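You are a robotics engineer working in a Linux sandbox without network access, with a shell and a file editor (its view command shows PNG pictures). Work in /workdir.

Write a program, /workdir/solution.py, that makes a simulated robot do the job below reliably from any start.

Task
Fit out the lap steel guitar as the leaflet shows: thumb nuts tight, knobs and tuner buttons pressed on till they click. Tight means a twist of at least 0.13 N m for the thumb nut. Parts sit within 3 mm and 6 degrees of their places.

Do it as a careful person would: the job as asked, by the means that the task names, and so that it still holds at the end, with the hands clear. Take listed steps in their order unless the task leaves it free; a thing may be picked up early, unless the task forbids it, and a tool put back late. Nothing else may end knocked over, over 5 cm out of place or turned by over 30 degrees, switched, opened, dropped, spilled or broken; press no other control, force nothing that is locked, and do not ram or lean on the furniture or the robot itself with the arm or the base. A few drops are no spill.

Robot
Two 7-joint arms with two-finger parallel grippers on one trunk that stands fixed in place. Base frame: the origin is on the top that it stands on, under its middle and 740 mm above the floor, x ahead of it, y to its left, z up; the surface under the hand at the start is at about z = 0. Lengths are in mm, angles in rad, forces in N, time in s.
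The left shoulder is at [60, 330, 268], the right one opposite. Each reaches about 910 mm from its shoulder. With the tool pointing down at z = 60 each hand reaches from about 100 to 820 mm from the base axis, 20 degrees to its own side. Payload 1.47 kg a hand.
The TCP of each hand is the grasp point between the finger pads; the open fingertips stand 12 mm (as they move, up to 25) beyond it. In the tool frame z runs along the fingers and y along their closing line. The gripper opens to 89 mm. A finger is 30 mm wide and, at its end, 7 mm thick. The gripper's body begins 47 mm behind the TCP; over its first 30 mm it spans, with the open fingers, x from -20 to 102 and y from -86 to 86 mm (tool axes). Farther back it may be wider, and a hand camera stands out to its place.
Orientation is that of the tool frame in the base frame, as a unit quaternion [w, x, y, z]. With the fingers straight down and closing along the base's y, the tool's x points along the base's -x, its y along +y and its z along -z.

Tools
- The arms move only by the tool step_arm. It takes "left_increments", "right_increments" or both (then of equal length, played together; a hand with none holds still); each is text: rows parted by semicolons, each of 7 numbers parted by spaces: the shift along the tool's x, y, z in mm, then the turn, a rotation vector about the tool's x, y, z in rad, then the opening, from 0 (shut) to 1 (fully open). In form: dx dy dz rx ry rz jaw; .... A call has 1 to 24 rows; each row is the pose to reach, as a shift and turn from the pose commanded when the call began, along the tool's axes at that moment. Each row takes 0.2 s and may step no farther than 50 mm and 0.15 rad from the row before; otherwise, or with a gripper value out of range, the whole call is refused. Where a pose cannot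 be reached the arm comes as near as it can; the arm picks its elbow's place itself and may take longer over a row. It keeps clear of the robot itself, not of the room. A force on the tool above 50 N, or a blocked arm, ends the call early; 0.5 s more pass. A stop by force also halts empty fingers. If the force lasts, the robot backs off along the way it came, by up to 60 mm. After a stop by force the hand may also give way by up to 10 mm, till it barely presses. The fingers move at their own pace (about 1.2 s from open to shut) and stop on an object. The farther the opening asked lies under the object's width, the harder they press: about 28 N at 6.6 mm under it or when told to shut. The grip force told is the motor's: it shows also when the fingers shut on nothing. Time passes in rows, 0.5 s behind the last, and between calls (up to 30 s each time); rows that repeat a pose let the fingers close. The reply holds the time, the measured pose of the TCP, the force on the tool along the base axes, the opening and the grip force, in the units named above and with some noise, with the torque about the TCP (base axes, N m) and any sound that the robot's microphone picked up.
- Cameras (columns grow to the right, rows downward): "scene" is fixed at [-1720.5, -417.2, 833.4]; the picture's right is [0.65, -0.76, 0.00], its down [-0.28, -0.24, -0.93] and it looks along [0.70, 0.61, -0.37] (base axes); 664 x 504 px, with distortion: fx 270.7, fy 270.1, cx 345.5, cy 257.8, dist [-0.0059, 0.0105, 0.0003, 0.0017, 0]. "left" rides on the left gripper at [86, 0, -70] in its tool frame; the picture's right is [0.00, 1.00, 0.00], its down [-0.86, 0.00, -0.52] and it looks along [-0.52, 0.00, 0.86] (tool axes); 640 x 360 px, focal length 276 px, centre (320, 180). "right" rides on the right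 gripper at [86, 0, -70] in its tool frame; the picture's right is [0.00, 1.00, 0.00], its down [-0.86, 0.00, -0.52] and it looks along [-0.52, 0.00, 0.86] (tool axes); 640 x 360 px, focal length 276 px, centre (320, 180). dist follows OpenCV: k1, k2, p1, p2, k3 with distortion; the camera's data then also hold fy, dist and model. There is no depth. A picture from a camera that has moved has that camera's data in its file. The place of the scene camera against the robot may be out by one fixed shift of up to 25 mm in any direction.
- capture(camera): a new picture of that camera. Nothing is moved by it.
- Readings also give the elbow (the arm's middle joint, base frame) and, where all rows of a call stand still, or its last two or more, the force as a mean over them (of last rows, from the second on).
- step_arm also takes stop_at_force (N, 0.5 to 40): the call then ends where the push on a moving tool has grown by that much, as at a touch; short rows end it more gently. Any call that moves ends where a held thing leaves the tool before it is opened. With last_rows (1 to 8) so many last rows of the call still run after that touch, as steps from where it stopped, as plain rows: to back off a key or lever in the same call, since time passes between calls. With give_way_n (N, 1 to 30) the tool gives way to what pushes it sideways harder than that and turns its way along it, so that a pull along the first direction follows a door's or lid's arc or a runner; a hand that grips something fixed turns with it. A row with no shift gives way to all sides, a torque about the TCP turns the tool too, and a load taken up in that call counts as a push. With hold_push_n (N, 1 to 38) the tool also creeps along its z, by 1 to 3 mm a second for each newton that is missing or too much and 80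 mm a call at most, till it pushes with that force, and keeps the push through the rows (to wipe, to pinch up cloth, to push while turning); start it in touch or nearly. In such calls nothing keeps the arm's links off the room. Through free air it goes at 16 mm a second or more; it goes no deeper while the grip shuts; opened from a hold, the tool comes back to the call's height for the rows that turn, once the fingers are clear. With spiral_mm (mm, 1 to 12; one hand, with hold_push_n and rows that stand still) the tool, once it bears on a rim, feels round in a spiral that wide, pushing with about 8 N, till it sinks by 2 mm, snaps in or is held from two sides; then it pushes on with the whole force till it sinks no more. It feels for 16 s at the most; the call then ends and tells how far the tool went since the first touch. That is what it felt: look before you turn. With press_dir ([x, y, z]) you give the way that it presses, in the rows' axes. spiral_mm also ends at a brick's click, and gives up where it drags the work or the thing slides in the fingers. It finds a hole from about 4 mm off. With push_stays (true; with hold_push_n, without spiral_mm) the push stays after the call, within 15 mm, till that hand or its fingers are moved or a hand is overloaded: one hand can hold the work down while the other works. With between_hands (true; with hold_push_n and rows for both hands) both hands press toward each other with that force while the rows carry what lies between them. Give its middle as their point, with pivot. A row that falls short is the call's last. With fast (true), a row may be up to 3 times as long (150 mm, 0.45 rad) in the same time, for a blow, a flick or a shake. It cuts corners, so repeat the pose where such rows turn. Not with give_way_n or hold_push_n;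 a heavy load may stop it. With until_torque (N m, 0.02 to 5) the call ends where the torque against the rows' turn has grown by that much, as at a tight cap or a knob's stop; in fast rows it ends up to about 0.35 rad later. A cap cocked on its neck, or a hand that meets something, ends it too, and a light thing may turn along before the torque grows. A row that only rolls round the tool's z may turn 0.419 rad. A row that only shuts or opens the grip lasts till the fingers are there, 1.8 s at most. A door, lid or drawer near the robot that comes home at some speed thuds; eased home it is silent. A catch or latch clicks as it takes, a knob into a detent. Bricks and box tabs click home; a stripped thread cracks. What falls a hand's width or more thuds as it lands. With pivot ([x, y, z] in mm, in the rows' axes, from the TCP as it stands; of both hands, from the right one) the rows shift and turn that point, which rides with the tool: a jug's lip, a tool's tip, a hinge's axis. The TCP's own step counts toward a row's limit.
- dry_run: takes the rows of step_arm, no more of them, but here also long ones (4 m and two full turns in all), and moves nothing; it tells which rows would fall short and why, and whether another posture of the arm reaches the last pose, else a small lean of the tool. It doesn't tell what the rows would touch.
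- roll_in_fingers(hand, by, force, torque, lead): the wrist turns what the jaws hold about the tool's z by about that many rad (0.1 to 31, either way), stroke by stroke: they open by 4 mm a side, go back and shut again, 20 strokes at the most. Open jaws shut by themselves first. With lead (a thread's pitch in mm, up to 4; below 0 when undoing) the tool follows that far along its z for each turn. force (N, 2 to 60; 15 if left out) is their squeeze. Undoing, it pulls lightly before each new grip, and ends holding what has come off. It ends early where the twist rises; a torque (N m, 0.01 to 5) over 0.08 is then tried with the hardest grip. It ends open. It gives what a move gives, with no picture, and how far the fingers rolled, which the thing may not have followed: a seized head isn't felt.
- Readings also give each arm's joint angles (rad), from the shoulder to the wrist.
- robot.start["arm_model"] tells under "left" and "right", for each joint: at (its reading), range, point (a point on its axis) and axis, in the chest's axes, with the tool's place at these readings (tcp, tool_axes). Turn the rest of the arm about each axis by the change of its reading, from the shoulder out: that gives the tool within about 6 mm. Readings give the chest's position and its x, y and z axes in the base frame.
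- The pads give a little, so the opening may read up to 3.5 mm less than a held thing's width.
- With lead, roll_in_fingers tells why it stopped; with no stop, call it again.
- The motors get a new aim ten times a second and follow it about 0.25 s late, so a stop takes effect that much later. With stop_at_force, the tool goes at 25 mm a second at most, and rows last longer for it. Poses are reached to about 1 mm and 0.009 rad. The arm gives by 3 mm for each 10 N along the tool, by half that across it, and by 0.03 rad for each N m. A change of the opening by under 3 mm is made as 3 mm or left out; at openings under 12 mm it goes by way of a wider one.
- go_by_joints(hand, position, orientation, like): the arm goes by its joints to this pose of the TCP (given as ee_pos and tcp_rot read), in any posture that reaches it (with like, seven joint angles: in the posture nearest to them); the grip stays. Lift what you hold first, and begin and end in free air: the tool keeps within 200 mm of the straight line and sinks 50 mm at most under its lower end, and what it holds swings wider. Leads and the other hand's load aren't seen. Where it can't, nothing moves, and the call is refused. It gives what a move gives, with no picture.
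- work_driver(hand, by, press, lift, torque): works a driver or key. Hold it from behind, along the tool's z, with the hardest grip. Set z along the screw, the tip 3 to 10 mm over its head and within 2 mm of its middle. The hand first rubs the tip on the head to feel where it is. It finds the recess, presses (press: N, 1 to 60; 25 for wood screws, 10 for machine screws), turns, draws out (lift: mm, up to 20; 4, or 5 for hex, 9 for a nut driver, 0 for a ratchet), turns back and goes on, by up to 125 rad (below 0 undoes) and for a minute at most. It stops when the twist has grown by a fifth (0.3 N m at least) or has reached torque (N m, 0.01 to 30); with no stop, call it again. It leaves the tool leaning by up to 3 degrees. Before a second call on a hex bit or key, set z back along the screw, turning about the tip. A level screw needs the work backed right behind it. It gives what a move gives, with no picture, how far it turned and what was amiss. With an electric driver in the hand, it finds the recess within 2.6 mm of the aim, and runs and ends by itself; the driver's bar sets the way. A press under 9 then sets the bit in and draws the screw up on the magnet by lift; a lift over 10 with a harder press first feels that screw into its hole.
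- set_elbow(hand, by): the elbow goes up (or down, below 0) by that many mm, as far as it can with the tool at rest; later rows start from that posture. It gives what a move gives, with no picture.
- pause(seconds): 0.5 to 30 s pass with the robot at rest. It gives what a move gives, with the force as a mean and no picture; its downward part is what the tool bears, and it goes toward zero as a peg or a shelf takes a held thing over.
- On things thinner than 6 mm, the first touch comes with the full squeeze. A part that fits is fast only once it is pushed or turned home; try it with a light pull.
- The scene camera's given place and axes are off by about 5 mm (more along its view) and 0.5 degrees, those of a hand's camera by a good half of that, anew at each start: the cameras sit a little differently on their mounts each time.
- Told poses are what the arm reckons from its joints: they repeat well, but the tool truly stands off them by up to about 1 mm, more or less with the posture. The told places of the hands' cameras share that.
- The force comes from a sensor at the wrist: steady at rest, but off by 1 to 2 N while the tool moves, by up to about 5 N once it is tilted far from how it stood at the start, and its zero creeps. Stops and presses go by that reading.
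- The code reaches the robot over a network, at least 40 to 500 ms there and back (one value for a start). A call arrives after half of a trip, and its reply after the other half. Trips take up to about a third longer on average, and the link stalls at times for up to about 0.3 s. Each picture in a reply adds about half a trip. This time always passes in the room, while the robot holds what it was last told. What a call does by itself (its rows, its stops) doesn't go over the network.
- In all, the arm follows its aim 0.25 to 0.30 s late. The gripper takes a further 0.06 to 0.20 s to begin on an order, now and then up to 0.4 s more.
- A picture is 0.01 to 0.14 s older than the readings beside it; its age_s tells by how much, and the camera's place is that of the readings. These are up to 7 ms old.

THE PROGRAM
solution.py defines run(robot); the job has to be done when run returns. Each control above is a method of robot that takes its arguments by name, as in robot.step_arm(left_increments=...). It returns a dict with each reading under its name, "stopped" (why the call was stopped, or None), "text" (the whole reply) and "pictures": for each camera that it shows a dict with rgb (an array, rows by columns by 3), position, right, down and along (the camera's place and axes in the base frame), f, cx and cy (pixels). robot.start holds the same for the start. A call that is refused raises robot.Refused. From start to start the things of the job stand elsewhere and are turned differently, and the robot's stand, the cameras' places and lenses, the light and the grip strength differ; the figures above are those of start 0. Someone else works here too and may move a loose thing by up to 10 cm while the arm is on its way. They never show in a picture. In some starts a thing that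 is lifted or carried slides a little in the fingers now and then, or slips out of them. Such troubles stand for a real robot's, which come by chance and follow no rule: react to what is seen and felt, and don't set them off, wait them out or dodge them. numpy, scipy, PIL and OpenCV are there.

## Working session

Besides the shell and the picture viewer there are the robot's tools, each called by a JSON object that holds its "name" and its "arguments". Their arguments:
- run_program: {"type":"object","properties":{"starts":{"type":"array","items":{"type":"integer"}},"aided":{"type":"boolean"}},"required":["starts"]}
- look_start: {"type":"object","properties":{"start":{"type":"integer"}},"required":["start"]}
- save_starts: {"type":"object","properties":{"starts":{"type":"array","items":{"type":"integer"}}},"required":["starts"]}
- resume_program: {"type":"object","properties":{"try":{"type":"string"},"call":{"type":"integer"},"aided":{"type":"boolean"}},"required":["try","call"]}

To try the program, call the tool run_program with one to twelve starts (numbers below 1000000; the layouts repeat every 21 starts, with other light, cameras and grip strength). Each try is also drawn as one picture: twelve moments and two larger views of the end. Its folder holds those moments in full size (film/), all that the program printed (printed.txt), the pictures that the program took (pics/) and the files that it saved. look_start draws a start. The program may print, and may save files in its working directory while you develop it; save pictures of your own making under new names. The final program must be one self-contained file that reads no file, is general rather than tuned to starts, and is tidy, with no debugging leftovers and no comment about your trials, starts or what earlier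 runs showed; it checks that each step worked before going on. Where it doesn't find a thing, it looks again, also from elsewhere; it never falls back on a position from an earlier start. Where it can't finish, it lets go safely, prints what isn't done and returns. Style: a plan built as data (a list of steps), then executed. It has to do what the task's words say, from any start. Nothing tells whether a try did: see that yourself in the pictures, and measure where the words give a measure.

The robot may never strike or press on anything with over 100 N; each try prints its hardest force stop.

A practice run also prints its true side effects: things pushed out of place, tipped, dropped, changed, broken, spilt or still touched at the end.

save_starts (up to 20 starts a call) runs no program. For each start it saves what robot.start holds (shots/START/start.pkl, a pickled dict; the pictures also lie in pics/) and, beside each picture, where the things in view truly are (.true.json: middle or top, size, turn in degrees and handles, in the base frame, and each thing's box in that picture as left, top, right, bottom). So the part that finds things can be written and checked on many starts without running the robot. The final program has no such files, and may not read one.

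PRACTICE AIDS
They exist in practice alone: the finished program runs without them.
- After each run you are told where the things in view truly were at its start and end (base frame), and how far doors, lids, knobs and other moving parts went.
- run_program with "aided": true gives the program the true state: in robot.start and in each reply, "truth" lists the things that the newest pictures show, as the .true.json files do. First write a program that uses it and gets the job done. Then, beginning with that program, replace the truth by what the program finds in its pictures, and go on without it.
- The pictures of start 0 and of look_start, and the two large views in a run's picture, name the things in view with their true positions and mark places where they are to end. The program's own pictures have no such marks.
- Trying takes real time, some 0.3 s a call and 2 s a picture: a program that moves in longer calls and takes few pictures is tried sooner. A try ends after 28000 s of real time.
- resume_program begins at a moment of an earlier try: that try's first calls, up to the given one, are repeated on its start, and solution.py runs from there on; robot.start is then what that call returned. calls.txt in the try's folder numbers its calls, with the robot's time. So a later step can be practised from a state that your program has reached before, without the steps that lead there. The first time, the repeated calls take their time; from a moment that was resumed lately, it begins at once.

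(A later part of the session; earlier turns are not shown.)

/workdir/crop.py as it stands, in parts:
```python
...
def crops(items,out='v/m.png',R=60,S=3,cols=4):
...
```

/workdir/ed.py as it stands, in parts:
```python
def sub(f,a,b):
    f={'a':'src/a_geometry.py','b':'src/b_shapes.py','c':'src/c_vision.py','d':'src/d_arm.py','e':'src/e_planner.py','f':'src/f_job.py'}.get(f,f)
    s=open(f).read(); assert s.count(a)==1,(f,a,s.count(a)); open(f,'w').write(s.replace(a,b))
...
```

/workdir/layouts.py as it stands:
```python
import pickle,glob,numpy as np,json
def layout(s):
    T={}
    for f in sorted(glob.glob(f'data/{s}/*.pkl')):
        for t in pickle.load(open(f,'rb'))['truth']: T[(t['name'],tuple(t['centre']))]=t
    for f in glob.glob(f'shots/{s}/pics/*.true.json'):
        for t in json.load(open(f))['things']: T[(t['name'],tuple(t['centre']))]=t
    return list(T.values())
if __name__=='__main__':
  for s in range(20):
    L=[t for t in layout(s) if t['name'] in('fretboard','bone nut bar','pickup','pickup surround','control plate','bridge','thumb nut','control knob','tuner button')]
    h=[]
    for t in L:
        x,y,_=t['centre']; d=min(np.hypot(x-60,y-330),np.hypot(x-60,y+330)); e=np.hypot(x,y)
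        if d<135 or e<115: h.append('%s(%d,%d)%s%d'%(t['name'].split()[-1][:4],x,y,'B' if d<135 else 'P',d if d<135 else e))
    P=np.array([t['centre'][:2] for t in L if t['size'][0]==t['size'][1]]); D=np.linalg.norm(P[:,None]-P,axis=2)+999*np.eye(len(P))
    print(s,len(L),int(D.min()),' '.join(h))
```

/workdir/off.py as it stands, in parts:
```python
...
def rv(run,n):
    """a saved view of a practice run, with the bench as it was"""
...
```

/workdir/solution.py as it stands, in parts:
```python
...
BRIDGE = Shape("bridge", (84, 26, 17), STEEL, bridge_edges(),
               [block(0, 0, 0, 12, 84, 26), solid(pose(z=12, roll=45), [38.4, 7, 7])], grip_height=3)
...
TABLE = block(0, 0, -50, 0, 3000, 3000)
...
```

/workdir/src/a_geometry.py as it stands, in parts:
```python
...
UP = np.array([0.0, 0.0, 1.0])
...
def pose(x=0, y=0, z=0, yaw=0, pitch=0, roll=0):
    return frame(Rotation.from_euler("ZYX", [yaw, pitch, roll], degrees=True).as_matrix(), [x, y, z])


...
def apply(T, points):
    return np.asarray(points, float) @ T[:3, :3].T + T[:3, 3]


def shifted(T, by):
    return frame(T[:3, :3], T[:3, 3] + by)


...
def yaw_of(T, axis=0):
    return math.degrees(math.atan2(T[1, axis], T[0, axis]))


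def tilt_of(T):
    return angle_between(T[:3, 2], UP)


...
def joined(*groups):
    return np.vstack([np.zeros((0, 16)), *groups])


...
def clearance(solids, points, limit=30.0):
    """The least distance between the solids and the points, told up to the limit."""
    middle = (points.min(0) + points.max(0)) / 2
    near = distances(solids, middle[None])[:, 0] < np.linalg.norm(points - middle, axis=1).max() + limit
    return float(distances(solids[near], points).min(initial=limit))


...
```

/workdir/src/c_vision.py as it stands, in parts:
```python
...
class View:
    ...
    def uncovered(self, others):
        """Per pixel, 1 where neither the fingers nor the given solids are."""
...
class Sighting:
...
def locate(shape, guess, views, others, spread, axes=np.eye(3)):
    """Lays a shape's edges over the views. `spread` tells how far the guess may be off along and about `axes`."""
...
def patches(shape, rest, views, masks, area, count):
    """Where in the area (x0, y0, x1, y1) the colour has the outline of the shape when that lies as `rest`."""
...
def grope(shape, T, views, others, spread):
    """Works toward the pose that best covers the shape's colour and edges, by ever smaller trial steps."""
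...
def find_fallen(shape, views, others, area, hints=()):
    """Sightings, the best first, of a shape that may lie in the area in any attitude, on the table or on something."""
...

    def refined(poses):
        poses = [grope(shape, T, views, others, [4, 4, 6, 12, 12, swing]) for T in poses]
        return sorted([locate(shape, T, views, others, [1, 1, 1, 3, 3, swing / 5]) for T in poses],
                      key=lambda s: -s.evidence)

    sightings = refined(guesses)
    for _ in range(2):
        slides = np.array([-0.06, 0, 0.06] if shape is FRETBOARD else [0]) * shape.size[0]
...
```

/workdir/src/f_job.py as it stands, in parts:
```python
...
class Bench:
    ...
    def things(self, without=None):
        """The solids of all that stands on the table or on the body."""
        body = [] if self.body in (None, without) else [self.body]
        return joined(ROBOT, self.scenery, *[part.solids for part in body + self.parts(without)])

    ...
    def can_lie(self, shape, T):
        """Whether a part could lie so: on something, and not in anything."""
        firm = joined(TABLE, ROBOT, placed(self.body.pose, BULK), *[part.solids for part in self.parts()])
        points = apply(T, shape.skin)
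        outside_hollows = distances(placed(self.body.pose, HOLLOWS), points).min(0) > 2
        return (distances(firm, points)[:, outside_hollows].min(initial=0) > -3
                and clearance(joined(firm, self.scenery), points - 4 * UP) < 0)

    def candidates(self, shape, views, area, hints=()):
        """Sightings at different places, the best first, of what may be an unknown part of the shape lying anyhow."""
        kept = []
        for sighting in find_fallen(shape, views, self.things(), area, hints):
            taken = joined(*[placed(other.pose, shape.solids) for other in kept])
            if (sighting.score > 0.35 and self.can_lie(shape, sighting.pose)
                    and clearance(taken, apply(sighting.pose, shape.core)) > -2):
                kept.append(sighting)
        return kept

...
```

```bash
cd /workdir && cat t_cand.py crop.py off.py dev.py x_slip.py ed.py build.sh brief.sh story.sh
```

```text
from off import *
from t_fall2 import truth_at
CASES=[('028_start2',(1162,1164,1166),BRIDGE,(229,-75)),('028_start2',(590,592,594),BRIDGE,(220,-74)),('024_start3',(159,161,163),BRIDGE,(217,-214)),('028_start2',(554,556,558),BRIDGE,(144,-158)),('028_start2',(560,562,564),BRIDGE,(144,-158)),('028_start2',(536,538,540),BRIDGE,(246,-241)),
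('028_start12',(412,414,416),BUTTON,(320,200)),('028_start12',(429,431,433),BUTTON,(342,231)),('028_start12',(463,465,467),BUTTON,(370,260)),('028_start12',(480,482,484),BUTTON,(320,270)),('028_start12',(505,507,509),BUTTON,(320,250)),
('024_start10',(165,167,169),BUTTON,(325,136)),('024_start3',(253,255,257),BUTTON,(311,422)),('024_start3',(49,51,53),NUT_BAR,(197,203)),('028_start2',(66,68,70),NUT_BAR,(310,152)),('028_start2',(48,50,52),FRETBOARD,(300,222)),('022_start1',(48,50,52),FRETBOARD,(294,100)),('028_start12',(393,395,397),THUMB_NUT,(341,-382)),('028_start2',(485,487,489),PLATE,(435,-192))]
for i,(run,ns,shape,xy) in enumerate(CASES):
    if sys.argv[1:] and i%2!=int(sys.argv[1]): continue
    V=[rv(run,n) for n in ns]; b=V[0].b; b.loose=[p for p in b.loose if not(p.shape is shape and math.dist(p.pose[:2,3],xy)<30)]; T=[t for v in V for t in v.d['truth'] if t['name']==shape.name]; t=min(T,key=lambda t:math.dist(t['centre'][:2],xy))
    r=50+max(shape.size)/2; S=b.candidates(shape,V,(xy[0]-r,xy[1]-r,xy[0]+r,xy[1]+r))
    print(i,run,ns,shape.name,t['centre'],'tilt',t['tilt'],' ;; '.join('err %s t%.0f ev%.2f f%.2f'%((apply(s.pose,shape.middle)-t['centre']).round(1),tilt_of(s.pose),s.evidence,s.fit) for s in S[:3]),flush=True)
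from off import *
def crops(items,out='v/m.png',R=60,S=3,cols=4):
    ims=[]
    for run,n,p,*rest in items:
        v=rv(run,n); u=v.project(np.array([p],float))[0]; im=v.d['pic']['rgb'][:,:,::-1]
        M=np.float32([[S,0,S*(R-u[0])],[0,S,S*(R*.7-u[1])]]); im=cv2.warpAffine(im,M,(int(2*R*S),int(1.4*R*S)),flags=cv2.INTER_CUBIC)
        for sh,T in rest:
            for w in v.project(v.visible(moved(T,sh.edges),joined())[:,:3]): cv2.circle(im,tuple(np.int32(M@np.r_[w,1])),1,(0,255,0),-1)
        cv2.putText(im,str(n),(3,14),0,.5,(0,255,255),1); ims.append(im)
    while len(ims)%cols: ims.append(ims[0]*0)
    cv2.imwrite(out,np.vstack([np.hstack(ims[i:i+cols]) for i in range(0,len(ims),cols)]))
# offline helpers
import numpy as np,pickle,glob,time,os,sys
exec(''.join(open(f).read() for f in sorted(glob.glob('src/[a-f]_*.py'))))
np.set_printoptions(suppress=True,precision=2,linewidth=170)
from layouts import layout
SH={s.name:s for s in(FRETBOARD,SURROUND,PICKUP,BRIDGE,PLATE,NUT_BAR,KNOB,THUMB_NUT,BUTTON)}
CAL=pickle.load(open('cal.pkl','rb'))
class Stub:
    def __init__(s,side): s.side=side; s.opening=88.8; s.camera_bias=np.zeros(3); s.mount=CAMERA.copy(); s.table_colour=np.float32([.28,.38,4.77]); s.b=[]
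def load(f,arms):
    d=pickle.load(open(f,'rb')); a=arms[d.get('side') or ('left' if 'L' in f.split('/')[-1] else 'right')]; a.opening=d.get('opening',88.8); v=View(a,d['pic']); v.d=d; v.name=f
    return v
def views_of(s,files):
    arms={k:Stub(k) for k in('left','right')}
    for k,a in arms.items(): a.mount,a.camera_bias,a.table_colour=CAL[s][1][k]
    return [load(f,arms) for f in files]
def truepose(t):
    yaw=t['yaw']+(90 if t['size'][1]>t['size'][0] else 0)+(180 if t['name']=='fretboard' else 0)
    return pose(*t['centre'][:2],t['foot_top_z'][0],yaw)
def draw(v,items,S=3,others=joined()):
    im=cv2.resize(v.d['pic']['rgb'][:,:,::-1],None,fx=S,fy=S,interpolation=cv2.INTER_CUBIC); im=(255*(im/255)**.75).astype('u1')
    for sh,T in items:
        for u in v.project(v.visible(moved(T,sh.edges),others)[:,:3]): cv2.circle(im,tuple(np.int32((u+.5)*S)),int(S>1),(0,255,0),-1)
    return im
ALL={**SH,**{s.name:s for s in BYSTANDERS},'body':BODY}
def rv(run,n):
    """a saved view of a practice run, with the bench as it was"""
    d=pickle.load(open(glob.glob(f'runs/{run}*/v{n:03d}.pkl')[0],'rb')); a=Stub(d['side']); a.opening=d['opening']; a.mount=d['mount']; a.camera_bias=d['bias']; a.table_colour=d['table']
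    v=View(a,d['pic']); v.d=d; b=v.b=Bench(); b.scenery=d['scenery']
    if d['body'] is not None: b.body=Part(BODY,d['body'])
    b.loose=[Part(ALL[n],T) for n,T in d['loose']]; b.fitted={i:Part(ALL[n],T) for i,(n,T) in enumerate(d['fitted'])}
    v.held=None
    if d['load']:
        T=v.tool@inverse(d['load'][1]); v.held=min((p for p in b.loose if p.shape.name==d['load'][0]),key=lambda p:np.linalg.norm(p.pose[:3,3]-T[:3,3])); v.held.pose=T
    return v
def show(run,ns,out='v/m.png',S=1,cols=2,crop=None,marks=True):
    ims=[]
    for n in ns:
        v=rv(run,n); b=v.b; im=cv2.resize(v.d['pic']['rgb'][:,:,::-1],None,fx=S,fy=S,interpolation=cv2.INTER_CUBIC); im=(255*(im/255)**.75).astype('u1')
        if marks:
            for p in [b.body,*b.loose,*b.fitted.values()]:
                if p is not None:
                    for u in v.project(v.visible(moved(p.pose,p.shape.edges),b.things(p))[:,:3]): cv2.circle(im,tuple(np.int32((u+.5)*S)),int(S>1.5),(0,255,0),-1)
            m=cv2.resize(v.uncovered(joined()),None,fx=S,fy=S); im[cv2.Canny((m*255).astype('u1'),50,100)>0]=(0,0,255)
        if crop: im=im[int(crop[1]*S):int(crop[3]*S),int(crop[0]*S):int(crop[2]*S)]
        im=np.ascontiguousarray(im); cv2.putText(im,str(n),(3,14),0,.5,(0,255,255),1); ims.append(im)
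    while len(ims)%cols: ims.append(ims[0]*0)
    cv2.imwrite(out,np.vstack([np.hstack(ims[i:i+cols]) for i in range(0,len(ims),cols)]))


# ===== practice wrapper (never part of the final program) =====
import pickle as _pk, time as _tm, traceback as _tb, sys as _sys
np.set_printoptions(suppress=True, precision=2, linewidth=200)
_S = dict(n=0, t=0.0, pic=0, truth=[], job=None, t0=_tm.time())
class _Budget(BaseException): pass
def _log(*a): print('[%3d %6.1f]' % (_S['n'], _S['t']), *a, flush=True)
def _p(T): return '(%.1f %.1f %.1f y%.1f t%.1f)' % (*T[:3, 3], yaw_of(T), tilt_of(T))
def _err(shape, T):
    name = 'lap steel body' if shape is BODY else shape.name
    c = apply(T, [0, 0, 30] if shape is BODY else shape.middle); L = [t for t in _S['truth'] or [] if t['name'] == name]
    if not L: return ''
    t = min(L, key=lambda t: np.linalg.norm(c - t['centre']))
    return 'err%s tilt %s' % ((c - t['centre']).round(1), t['tilt'])
class _Bot:
    def __init__(s, r): s.r = r; s.start = r.start; s.Refused = r.Refused; _S['t'] = r.start['time']
    def __getattr__(s, name):
        def f(**kw):
            _S['n'] += 1
            if _S['n'] > DEV_CALLS or _S['t'] > DEV_TIME: raise _Budget()
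            try: r = getattr(s.r, name)(**kw)
            except s.Refused as e: _log('REFUSED', name, str(e)[:300]); _S['n'] -= 1; raise
            if r.get('time'): _S['t'] = r['time']
            if r.get('pictures'): _S['truth'] = r.get('truth'); _S['last'] = r['pictures']
            x = ' | '.join(l for l in r['text'].split('\n') if not l.split(':')[0].startswith(('left_', 'right_', 'chest', 'time', 'stops so far')) and 'allow a turn' not in l and 'head pan' not in l and 'every row is in' not in l)
            if name != 'capture' and x.strip(' |') and not ('changed by as much' in x and len(x) < 220 and 'heard' not in x): _log('  ~', name, x[:400])
            return r
        return f
def _wrap(cls, name, show):
    g = getattr(cls, name)
    def f(self, *a, **k):
        c = _tm.process_time()
        try: out = g(self, *a, **k)
        except Trouble as e: _log('  !', name, e); raise
        m = show(self, out, *a, **k); c = _tm.process_time() - c
        if m is not None: _log(' ', name, m, '(cpu %.1f)' % c if c > 1.5 else '')
        return out
    setattr(cls, name, f)
def _look(arm, view):
    _S['pic'] += 1; b = _S['job'].bench; pic = _S['last'][arm.side]
    st = lambda p: (p.shape.name, p.pose)
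    _pk.dump(dict(pic=pic, side=arm.side, opening=arm.opening, mount=arm.mount, bias=arm.camera_bias, table=arm.table_colour, truth=_S['truth'], n=_S['n'],
                  body=b.body and b.body.pose, loose=[st(p) for p in b.loose if not p.lost], fitted=[st(p) for p in b.fitted.values()], scenery=b.scenery,
                  load=arm.load and (arm.load.part.shape.name, arm.load.hold)), open('v%03d.pkl' % _S['n'], 'wb'))
_wrap(Arm, 'look', _look)
_wrap(Arm, 'go', lambda arm, o, goal, q: None if np.abs(q - arm.joints).max() < .2 and offset(goal, arm.pose)[0] < 2 else '%s %s wanted %s got %s %s' % (arm.side, _p(goal), q, arm.joints, _p(arm.pose)))
_loc2 = locate_twice
def locate_twice(shape, guess, view, others, narrow, wide, axes=np.eye(3)):
    s = _loc2(shape, guess, view, others, narrow, wide, axes); m = shape.middle if shape is not BODY else apply(inverse(guess), view.tool[:3, 3] * [1, 1, 0] + [0, 0, 40])
    _log('    see', shape.name, 'fit %.2f share %.2f' % (s.fit, s.share), 'd', (apply(s.pose, m) - apply(guess, m)) @ axes, np.degrees(rotation_rad(s.pose @ inverse(guess))) @ axes, _err(shape, s.pose)); return s
_find = find
def find(shape, views, *a, **k):
    F = _find(shape, views, *a, **k)
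    _log('    find', shape.name, len(views), ' ; '.join('%s %.2f(f%.2f s%.2f c%.2f) %s' % (_p(s.pose), s.score, s.fit, s.share, s.colour, _err(shape, s.pose)) for s in F)); return F
def _inplace(b, ok, step, view):
    part = b.fitted[step]; s = locate(part.shape, part.pose, [view], b.things(part), [1, 1, 1, 1, 1, 0.7])
    return '%s fit %.2f share %.2f col %.2f d %s %.1fdeg %s' % (ok, s.fit, s.share, s.colour, s.pose[:3, 3] - part.pose[:3, 3], offset(s.pose, part.pose)[1], _err(part.shape, part.pose))
_wrap(Bench, 'in_place', _inplace)
_wrap(Bench, 'follow_body', lambda b, o, v: '%s %s' % (_p(b.body.pose), _err(BODY, b.body.pose)))
_wrap(Bench, 'find_body', lambda b, s, *a: '%s fit %.2f share %.2f %s' % (_p(s.pose), s.fit, s.share, _err(BODY, s.pose)))
_wrap(Job, 'survey', lambda j, o, *a: 'body %s %s mounts %s' % (_p(j.bench.body.pose), _err(BODY, j.bench.body.pose), [(inverse(CAMERA) @ a.mount)[:3, 3] for a in j.arms]))
_wrap(Job, 'drag_clear', lambda j, o, p: '%s %s' % (p.shape.name, _p(p.pose)))
_wrap(Job, 'choose', lambda j, o, step: 'NONE' if o[0] is None else '%s %s at %s tool %s lean %d w %d open %d %s' % (o[0].arm.side, step.shape.name, _p(o[0].part.pose), _p(o[0].tool), o[0].slant / 1.4, o[0].width, o[0].opening, 'RELAY %d' % o[0].relays if o[1] is None else ''))
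_wrap(Job, 'take', lambda j, o, g: '%s opening %.1f' % (o, g.arm.opening))
_wrap(Job, 'get_ready', lambda j, o, g: None if o else 'False  shunned %d' % len(j.shunned))
_wrap(Job, 'lower', lambda j, gap, g, T, *a, **k: 'gap %.2f at %s off %s F %s%s' % (gap, _p(T), (g.arm.pose @ inverse(g.hold))[:2, 3] - T[:2, 3], g.arm.force, '  <<<<< HIGH' if gap > 1.2 else ''))
_wrap(Job, 'start_thread', lambda j, o, g: '%s bottom %.1f F %s' % (o, (g.arm.pose @ inverse(g.hold))[2, 3], g.arm.force))
_wrap(Job, 'carry_out', lambda j, o, step: '%s %s  ======== real %.0f s' % (step, j.done(step), _tm.time() - _S['t0']))
_wrap(Bench, 'candidates', lambda b, L, shape, views, *a: '%s %d views: ' % (shape.name, len(views)) + ' ; '.join('%s ev%.2f(f%.2f s%.2f c%.2f) %s' % (_p(s.pose), s.evidence, s.fit, s.share, s.colour, _err(shape, s.pose)) for s in L[:3]))
_wrap(Bench, 'add', lambda b, o, p: '%s %s %s' % (p.shape.name, _p(p.pose), 'loose' if p in b.loose else 'FITTED'))
_wrap(Job, 'review', lambda j, o: 'left: %s' % [str(s) for s in PLAN if not j.done(s)])
_shift = Arm.shift
def _sh(arm, by, *a, **k):
    o = _shift(arm, by, *a, **k)
    if _sys._getframe(1).f_code.co_name == 'press' and arm.clicked and by[2] < 0: _log('      press', _p(arm.pose), arm.force)
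    return o
Arm.shift = _sh
_init = Job.__init__
def _i(j, r): _init(j, r); _S['job'] = j
Job.__init__ = _i
_run = run
DEV_TIME, DEV_CALLS = 2000, 1000
def run(robot):
    try: _run(_Bot(robot))
    except _Budget: print('BUDGET EXHAUSTED')
    _log('end; real %.0f s' % (_tm.time() - _S['t0']))

# practice only: lets each kind of part go once during a carry, to exercise the recovery
_todo = set(SEARCH_ORDER); _rng = []
_bring = Job.bring
def _br(job, arm, goal):
    if not _rng: _rng.append(np.random.default_rng(int(abs(arm.robot.start['left_ee_pos'][0]) * 10) + SALT))
    if arm.load and arm.load.part.shape in _todo:
        shape = arm.load.part.shape; _todo.discard(shape); share = _rng[0].uniform(0, 1.05)
        for other in job.arms:
            if other is not arm: job.park(other)
        stops = route(arm, goal, joined(TABLE, job.bench.obstacles(arm.load.part)))
        path = [q for a, b in zip([arm.joints] + [s[1] for s in stops], [s[1] for s in stops]) for q in np.linspace(a, b, 10)]
        k = min(int(share * len(path)), len(path) - 1)
        for s in stops[:k // 10]: arm.go(*s)
        arm.go(arm.chain.forward(path[k])[0], path[k])
        _log('DROP', shape.name, 'share %.2f' % share, _p(arm.pose @ inverse(arm.load.hold)))
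        w = arm.load.width; arm.set_jaw(w + 6)
        arm.set_jaw(0)
        _log('not noticed', arm.opening)
    return _bring(job, arm, goal)
Job.bring = _br
class _Skip(Exception): pass
def _sk(job, step): raise _Skip()
Job.screw = _sk
_co = Job.carry_out; _n = {}
def _c(job, step):
    _n[step.shape] = _n.get(step.shape, 0) + 1
    if _n[step.shape] > 1 and step.shape.round: return
    with suppress(_Skip): _co(job, step)
Job.carry_out = _c
PASSES = 1; SALT = 0; DEV_TIME, DEV_CALLS = 2200, 1200
def sub(f,a,b):
    f={'a':'src/a_geometry.py','b':'src/b_shapes.py','c':'src/c_vision.py','d':'src/d_arm.py','e':'src/e_planner.py','f':'src/f_job.py'}.get(f,f)
    s=open(f).read(); assert s.count(a)==1,(f,a,s.count(a)); open(f,'w').write(s.replace(a,b))
def between(f,a,b,new):
    f={'a':'src/a_geometry.py','b':'src/b_shapes.py','c':'src/c_vision.py','d':'src/d_arm.py','e':'src/e_planner.py','f':'src/f_job.py'}.get(f,f)
    s=open(f).read(); assert s.count(a)==1,(f,a,s.count(a)); i=s.index(a); j=s.index(b,i+1) if b else len(s); open(f,'w').write(s[:i]+new+s[j:])
#!/bin/bash
cd /workdir; cat src/[a-f]_*.py > solution.py
[ "$1" = dev ] && cat dev.py >> solution.py
[ -n "$2" ] && cat "$2" >> solution.py
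python3 -c "import solution" && wc -l solution.py
#!/bin/bash
# the notable lines of a run
grep -E "Trouble|Not done|HIGH|  ! |  ~ |REFUSED|take False|get_ready|DROP|not noticed|  add |start_thread|BUDGET|survey|fitted out|end;|  go |Error|error|find [a-z ]+ [0-9]+ *$" "$1"/printed.txt | grep -v "heard: snap$" | cut -c1-${2:-220}
#!/bin/bash
grep -vE "in_place|follow_body|see body|  see |    find |press \(|heard: snap$|  ! |take True" "$1"/printed.txt | sed -n "${2:-1},${3:-10000}p" | sed -E 's/\(cpu [0-9.]+\)//; s/^\[ *([0-9]+) +([0-9]+)\.[0-9]\] +/\1 /; s/ ; .*//; s/; the commanded pose.*//; s/ on the body//; s/-0\.0/0/g; s/ F \[.*\]//' | cut -c1-${4:-150}
```

```bash
cd /workdir && cat > t.py <<'E'
from crop import *
crops([('028_start2',n,(229,-75,13)) for n in (1162,1164,1166)]+[('024_start3',n,(217,-214,13)) for n in (159,161,163)],R=55,S=3,cols=3)
for run,n in (('028_start2',1162),('024_start3',159)):
    print([t for t in rv(run,n).d['truth'] if t['name']=='bridge'])
E
python3 t.py
```

```text
[{'name': 'bridge', 'centre': [229.0, -74.0, 13.0], 'size': [26.0, 84.0, 17.0], 'yaw': 0.0, 'tilt': 90, 'foot_top_z': [0.0, 26.0]}]
[{'name': 'bridge', 'centre': [217.0, -214.0, 20.0], 'size': [26.0, 84.0, 17.0], 'yaw': 109.0, 'tilt': 90, 'foot_top_z': [0.0, 41.0]}]
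```

View /workdir/v/m.png

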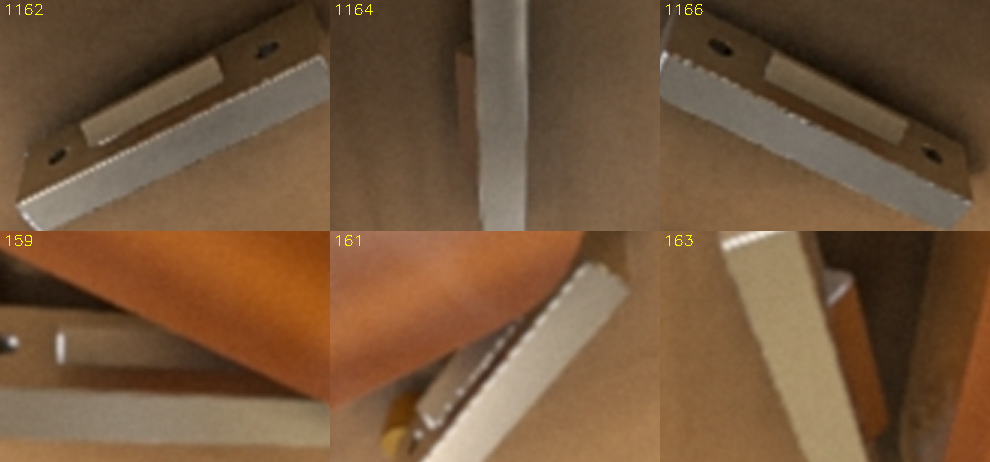

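```bash
cd /workdir && cat > t.py <<'E'
from crop import *
V=[rv('028_start2',n) for n in (1162,1164,1166)]; b=V[0].b
b.loose=[p for p in b.loose if p.shape is not BRIDGE]
items=[]
for yaw in (90,270):
    T=pose(229,-74,13,yaw,0,90)@pose(z=-8.5)
    s=locate(BRIDGE,T,V,b.things(),[1,1,1,3,3,2])
    print(yaw,s.fit,s.share,s.colour,s.evidence,apply(s.pose,BRIDGE.middle),tilt_of(s.pose),b.can_lie(BRIDGE,s.pose))
    items+=[('028_start2',n,(229,-75,13),(BRIDGE,s.pose)) for n in (1162,1164,1166)]
crops(items,R=70,S=2.4,cols=3)
r=92;xy=(229,-75)
for s in find_fallen(BRIDGE,V,b.things(),(xy[0]-r,xy[1]-r,xy[0]+r,xy[1]+r))[:8]: print(s.fit,s.share,s.colour,s.evidence,apply(s.pose,BRIDGE.middle),tilt_of(s.pose),b.can_lie(BRIDGE,s.pose))
for z in (0,20):
  for A in (pose(),pose(0,8.5,13,roll=90)):
    print(z,[ (apply(T,BRIDGE.middle).round(),round(yaw_of(T))) for T in patches(BRIDGE,shifted(A,z*UP),V,[v.uncovered(b.things()) for v in V],(xy[0]-r,xy[1]-r,xy[0]+r,xy[1]+r),3)])
E
python3 t.py
```

```text
90 0.6343561400321837 2.8128342245989306 0.9646731716347642 0.6592049714274256 [229.42 -74.59  13.15] 90.97857350409255 True
270 0.3953727850415077 2.213903743315508 0.7976743651428913 -0.010244208517731687 [226.28 -74.9   14.35] 92.7188323745209 True
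0.5019591272708196 2.657754010695187 0.9155393897990386 0.2709822794310017 [226.21 -71.46  21.04] 119.07632934220057 False
0.39745155781391667 2.695187165775401 0.9725497379650673 -0.0068685286726524655 [224.66 -71.95  16.35] 89.02507026196835 True
0.3652886097352496 2.5294117647058822 0.9526660269634643 -0.08779939890495689 [220.6  -71.92  20.91] 60.49561670886036 True
0.3384851687061309 2.176470588235294 0.24581859879467327 -0.09985408796384208 [242.74 -67.8   49.79] 119.48126514711683 False
0.3581283580621068 2.5294117647058822 0.9142117830400093 -0.10591062372525932 [222.18 -75.71  23.76] 60.50040073204342 True
0.31358204398089407 1.7647058823529411 0.25961334220172694 -0.11584276305514397 [296.25  16.06  32.  ] 35.30661867331776 False
0.31608158726717483 1.7165775401069518 0.8222552424078647 -0.14405246249859296 [225.67 -77.28  21.71] 123.03068285044918 True
0.31070728401181785 1.6203208556149733 0.8172700015409161 -0.14468284997015615 [225.9  -72.35  22.14] 123.09291556333893 True
0 [(array([224., -70.,   8.]), 89), (array([222., -82.,   8.]), 86), (array([222., -58.,   8.]), 92)]
0 [(array([228., -74.,  13.]), 89), (array([228., -60.,  13.]), 89), (array([228., -88.,  13.]), 89)]
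20 [(array([233., -76.,  28.]), 89), (array([232., -88.,  28.]), 83), (array([234., -64.,  28.]), 89)]
20 [(array([239., -76.,  33.]), 89), (array([240., -64.,  33.]), 89), (array([238., -88.,  33.]), 86)]
```

View /workdir/v/m.png

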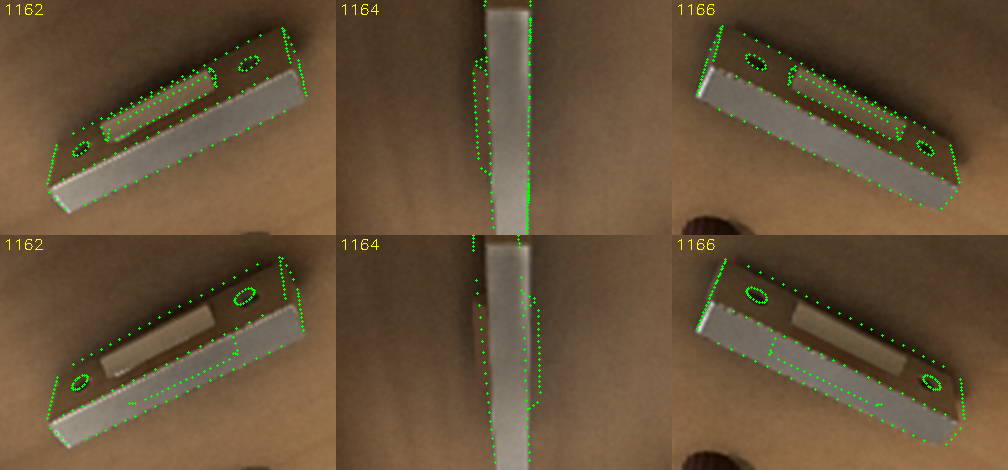

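```bash
cd /workdir && cat > t.py <<'E'
from ed import *
sub('c','''    def refined(poses):
        poses = [grope(shape, T, views, others, [4, 4, 6, 12, 12, swing]) for T in poses]
        return sorted([locate(shape, T, views, others, [1, 1, 1, 3, 3, swing / 5]) for T in poses],
                      key=lambda s: -s.evidence)

    sightings = refined(guesses)
''','''    def refined(poses):
        poses = [*poses, *[grope(shape, T, views, others, [4, 4, 6, 12, 12, swing]) for T in poses]]
        return sorted([locate(shape, T, views, others, [1, 1, 1, 3, 3, swing / 5]) for T in poses],
                      key=lambda s: -s.evidence)

    sightings = refined(guesses)
''')
sub('f','''                and clearance(joined(firm, self.scenery), points - 4 * UP) < 0)''','''                and clearance(joined(TABLE, self.things()), points - 4 * UP) < 0)''')
sub('f','''                    and clearance(taken, apply(sighting.pose, shape.core)) > -2):''','''                    and clearance(taken, apply(sighting.pose, shape.core)) > -1):''')
E
python3 t.py; (python3 t_cand.py 0 > v/c0.txt & python3 t_cand.py 1 > v/c1.txt; wait); sort -n v/c0.txt v/c1.txt
```

```text
0 028_start2 (1162, 1164, 1166) bridge [229.0, -74.0, 13.0] tilt 90 err [ 0.4 -0.7  0.2] t91 ev0.67 f0.64
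1 028_start2 (590, 592, 594) bridge [224.0, -74.0, 8.0] tilt 157 err [-0.6  0.3 -0. ] t157 ev0.81 f0.75
2 024_start3 (159, 161, 163) bridge [217.0, -214.0, 20.0] tilt 90 err [-5.3 -0.9  0.7] t87 ev0.21 f0.52
3 028_start2 (554, 556, 558) bridge [147.0, -160.0, 8.0] tilt 157 err [-1.   0.4 -0.6] t157 ev0.48 f0.70
4 028_start2 (560, 562, 564) bridge [147.0, -160.0, 8.0] tilt 157 err [-1.2  0.6 -1.1] t157 ev0.72 f0.83
5 028_start2 (536, 538, 540) bridge [246.0, -241.0, 9.0] tilt 0 err [-0.1 -0.3 -0.1] t1 ev0.93 f0.73
6 028_start12 (412, 414, 416) tuner button [218.0, 61.0, 8.0] tilt 88 err [145.2 176.3  43.3] t73 ev-0.03 f0.39
7 028_start12 (429, 431, 433) tuner button [144.0, 244.0, 10.0] tilt 0 
8 028_start12 (463, 465, 467) tuner button [144.0, 244.0, 10.0] tilt 0 
9 028_start12 (480, 482, 484) tuner button [144.0, 244.0, 10.0] tilt 0 err [223.1   7.8  36.6] t80 ev0.34 f0.53 ;; err [143.2  59.9   0.9] t86 ev0.26 f0.49 ;; err [173.1 -28.6   0.2] t4 ev0.08 f0.46
10 028_start12 (505, 507, 509) tuner button [144.0, 244.0, 10.0] tilt 0 err [222.2  45.3  38.4] t91 ev0.43 f0.57 ;; err [223.9   8.5  36.1] t92 ev0.42 f0.56 ;; err [182.1 -32.7  37.1] t96 ev0.15 f0.46
11 024_start10 (165, 167, 169) tuner button [325.0, 136.0, 8.0] tilt 86 err [-0.7 -0.1 -2.3] t89 ev0.95 f0.78 ;; err [-45.2  53.4   6.2] t104 ev0.13 f0.72 ;; err [-63.4 -12.    7.3] t79 ev0.04 f0.43
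12 024_start3 (253, 255, 257) tuner button [311.0, 422.0, 52.0] tilt 42 err [-54.2  -8.8 -44. ] t84 ev0.89 f0.79 ;; err [  6.4 -51.1  -3.9] t86 ev0.71 f0.63 ;; err [-0.6  0.6  0.2] t37 ev0.48 f0.57
13 024_start3 (49, 51, 53) bone nut bar [197.0, 203.0, 22.0] tilt 90 err [-0.2  1.1  0.7] t86 ev0.60 f0.78 ;; err [17.7 74.1 11.9] t166 ev0.10 f0.46 ;; err [14.7 81.4  9.4] t168 ev0.07 f0.44
14 028_start2 (66, 68, 70) bone nut bar [317.0, 145.0, 35.0] tilt 97 err [ 0.6 -0.7 -0.1] t97 ev0.60 f0.65
15 028_start2 (48, 50, 52) fretboard [300.0, 222.0, 12.0] tilt 16 err [ 0.8 -1.3 -1. ] t16 ev1.26 f0.80
16 022_start1 (48, 50, 52) fretboard [294.0, 100.0, 26.0] tilt 14 err [ 0.3 -0.5 -1.1] t14 ev2.20 f0.80
17 028_start12 (393, 395, 397) thumb nut [342.0, -382.0, 64.0] tilt 0 err [-0.6  0.   0.3] t2 ev0.65 f0.62
18 028_start2 (485, 487, 489) control plate [436.0, -192.0, 42.0] tilt 0 err [-0.3  0.4 -0. ] t0 ev1.23 f0.88 ;; err [ 73.6  74.8 -35.8] t7 ev0.00 f0.40
```

```bash
cd /workdir && python3 - <<'E'
from off import *
for n in (253,255,257): print([(t['centre'],t['tilt']) for t in rv('024_start3',n).d['truth'] if t['name']=='tuner button'])
E
cat t_right.py t_plan.py
```

```text
[]
[]
[([96.0, 259.0, 10.0], 0), ([257.0, 412.0, 8.0], 88), ([318.0, 371.0, 48.0], 86), ([311.0, 422.0, 52.0], 42)]
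from off import *
import types
SEATS={FRETBOARD:pose(0,32.5,40,90),NUT_BAR:pose(0,245,32),PICKUP:pose(0,-273,26),PLATE:pose(64,-247,40,90),SURROUND:pose(0,-273,40),BRIDGE:pose(0,-337,40),THUMB_NUT:pose(30,-337,52),KNOB:pose(64,-217,45),BUTTON:pose(28,321,49)}
rng=np.random.default_rng(int(sys.argv[1]))
def lying(sh,x,y,z,yaw,roll,pitch=0):
    T=pose(0,0,0,yaw,pitch,roll); P=apply(T,sh.skin); return shifted(T,np.r_[np.array([x,y])-apply(T,sh.middle)[:2],z-P[:,2].min()])
for sh,roll in [(BUTTON,90),(BUTTON,180),(THUMB_NUT,90),(THUMB_NUT,180),(KNOB,90),(KNOB,180),(PICKUP,90),(PICKUP,180),(NUT_BAR,90),(NUT_BAR,180),(BRIDGE,90),(BRIDGE,160),(SURROUND,12),(PLATE,15),(SURROUND,180),(PLATE,180)]*int(sys.argv[2]):
    s=int(rng.integers(20))
    rob=types.SimpleNamespace(start=pickle.load(open(f'shots/{s}/start.pkl','rb'))); arms=[Arm(rob,k) for k in('left','right')]
    B=CAL[s][0]; parts=[Part(SH[t['name']],truepose(t)) for t in layout(s) if t['name'] in SH]
    fixed=joined(ROBOT,placed(B,joined(BODY.solids,BACKDROP)),placed(B@pose(-42,515,0,8),BYSTANDERS[0].solids),placed(B@pose(-42,-525),BYSTANDERS[1].solids),*[placed(shifted(p.pose,-12*UP),p.shape.stand) for p in parts if p.shape.stand is not None]); t0=time.time()
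    order=list(SEATS); me=[p for p in parts if p.shape is sh][0]; parts=[p for p in parts if order.index(p.shape)>=order.index(sh) and p is not me]
    ob=joined(fixed,*[p.solids for p in parts]); seat=B@SEATS[sh]
    for _ in range(100):
        xy=me.pose[:2,3]+(seat[:2,3]-me.pose[:2,3])*rng.uniform()+rng.normal(0,25,2)
        T=lying(sh,*xy,0,rng.uniform(0,360),roll)
        if clearance(ob,apply(T,sh.skin))>1: break
        T=shifted(T,40*UP)
        if 0.5>clearance(ob,apply(T,sh.skin))>-0.5 and clearance(ob,apply(T,sh.middle)[None]*[1,1,0]+[0,0,35])<-3: break
    me.pose=T; out=['%s roll %d at %s gap %.0f:'%(sh.name,roll,T[:3,3].round(),clearance(ob[tops(ob)>T[2,3]+10],apply(T,sh.skin)))]
    for k in range(5):
        c,g,goal=best_grip(possible_grips(arms,me),seat,ob,12 if sh.round else 25)
        if g is None: out.append('**NONE'); break
        txt='%s%.0f L%d r%d'%(g.arm.side[0],c,180-tilt_of(g.tool),g.relays)
        if goal is not None: out.append(txt+' SEAT'); break
        T=free_spot(g,arms,seat,ob,(100,-400,340,400),[]); out.append(txt+' ->'+('**NOSPOT' if T is None else '(%d,%d,%.1f t%d L%d)'%(*T[:3,3],tilt_of(T),180-tilt_of(T@g.hold))))
        if T is None: break
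        me.pose=pose(*T[:2,3],0,yaw_of(T)) if tilt_of(T)<45 else lying(sh,*apply(T,sh.middle)[:2],0,0,0) if 0 else shifted(T,-UP*apply(T,sh.skin)[:,2].min())
    print(s,'%.0fs'%(time.time()-t0),' | '.join(out),flush=True)
from off import *
import types
SEQ=[(FRETBOARD,pose(0,32.5,40,90)),(NUT_BAR,pose(0,245,32)),(PICKUP,pose(0,-273,26)),(PLATE,pose(64,-247,40,90)),(SURROUND,pose(0,-273,40)),(BRIDGE,pose(0,-337,40))]+[(THUMB_NUT,pose(x,y,52)) for x,y in STUDS]+[(KNOB,pose(x,y,45)) for x,y in POTS]+[(BUTTON,pose(x,y,49)) for x,y in TUNERS]
for s in map(int,sys.argv[1:]) if sys.argv[1:] else range(20):
    rob=types.SimpleNamespace(start=pickle.load(open(f'shots/{s}/start.pkl','rb'))); arms=[Arm(rob,k) for k in('left','right')]
    B=CAL[s][0]; parts=[Part(SH[t['name']],truepose(t)) for t in layout(s) if t['name'] in SH]
    fixed=joined(ROBOT,placed(B,joined(BODY.solids,BACKDROP)),placed(B@pose(-42,515,0,8),BYSTANDERS[0].solids),placed(B@pose(-42,-525),BYSTANDERS[1].solids),*[placed(shifted(p.pose,-12*UP),p.shape.stand) for p in parts if p.shape.stand is not None]); done=[]; out=[]; t0=time.time()
    obs=lambda w:joined(fixed,*[p.solids for p in parts+done if p is not w])
    for sh,seat in SEQ:
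        seat=B@seat
        for k in range(2):
            c,g,goal=min((best_grip(possible_grips(arms,p),seat,obs(p),12 if sh.round else 25) for p in parts if p.shape is sh),key=lambda r:r[0],default=(NO_WAY,None,None))
            if g is None: out.append('**%s NONE'%sh.name); break
            txt='%s:%s%.0f'%(sh.name.split()[-1][:4],g.arm.side[0],c)+(' L%d'%(g.slant/1.4) if (g.slant/1.4) else '')+(' end' if g.width!=sh.size[1] else '')+(' o%d'%(g.hold@pose(z=fingertip(g.width)))[0,3] if not sh.round and g.cost>.1 else '')+(' n' if g.opening<min(88,g.width+15) else '')
            if goal is not None: out.append(txt); parts.remove(g.part); done.append(Part(sh,goal)); break
            T=free_spot(g,arms,seat,obs(g.part),(100,-400,340,400),[]); out.append(txt+' ->'+('**NOSPOT' if T is None else '(%d,%d)'%tuple(T[:2,3])))
            if T is None: break
            g.part.pose=T
    print(s,'%.0fs'%(time.time()-t0),' | '.join(out),flush=True)
```

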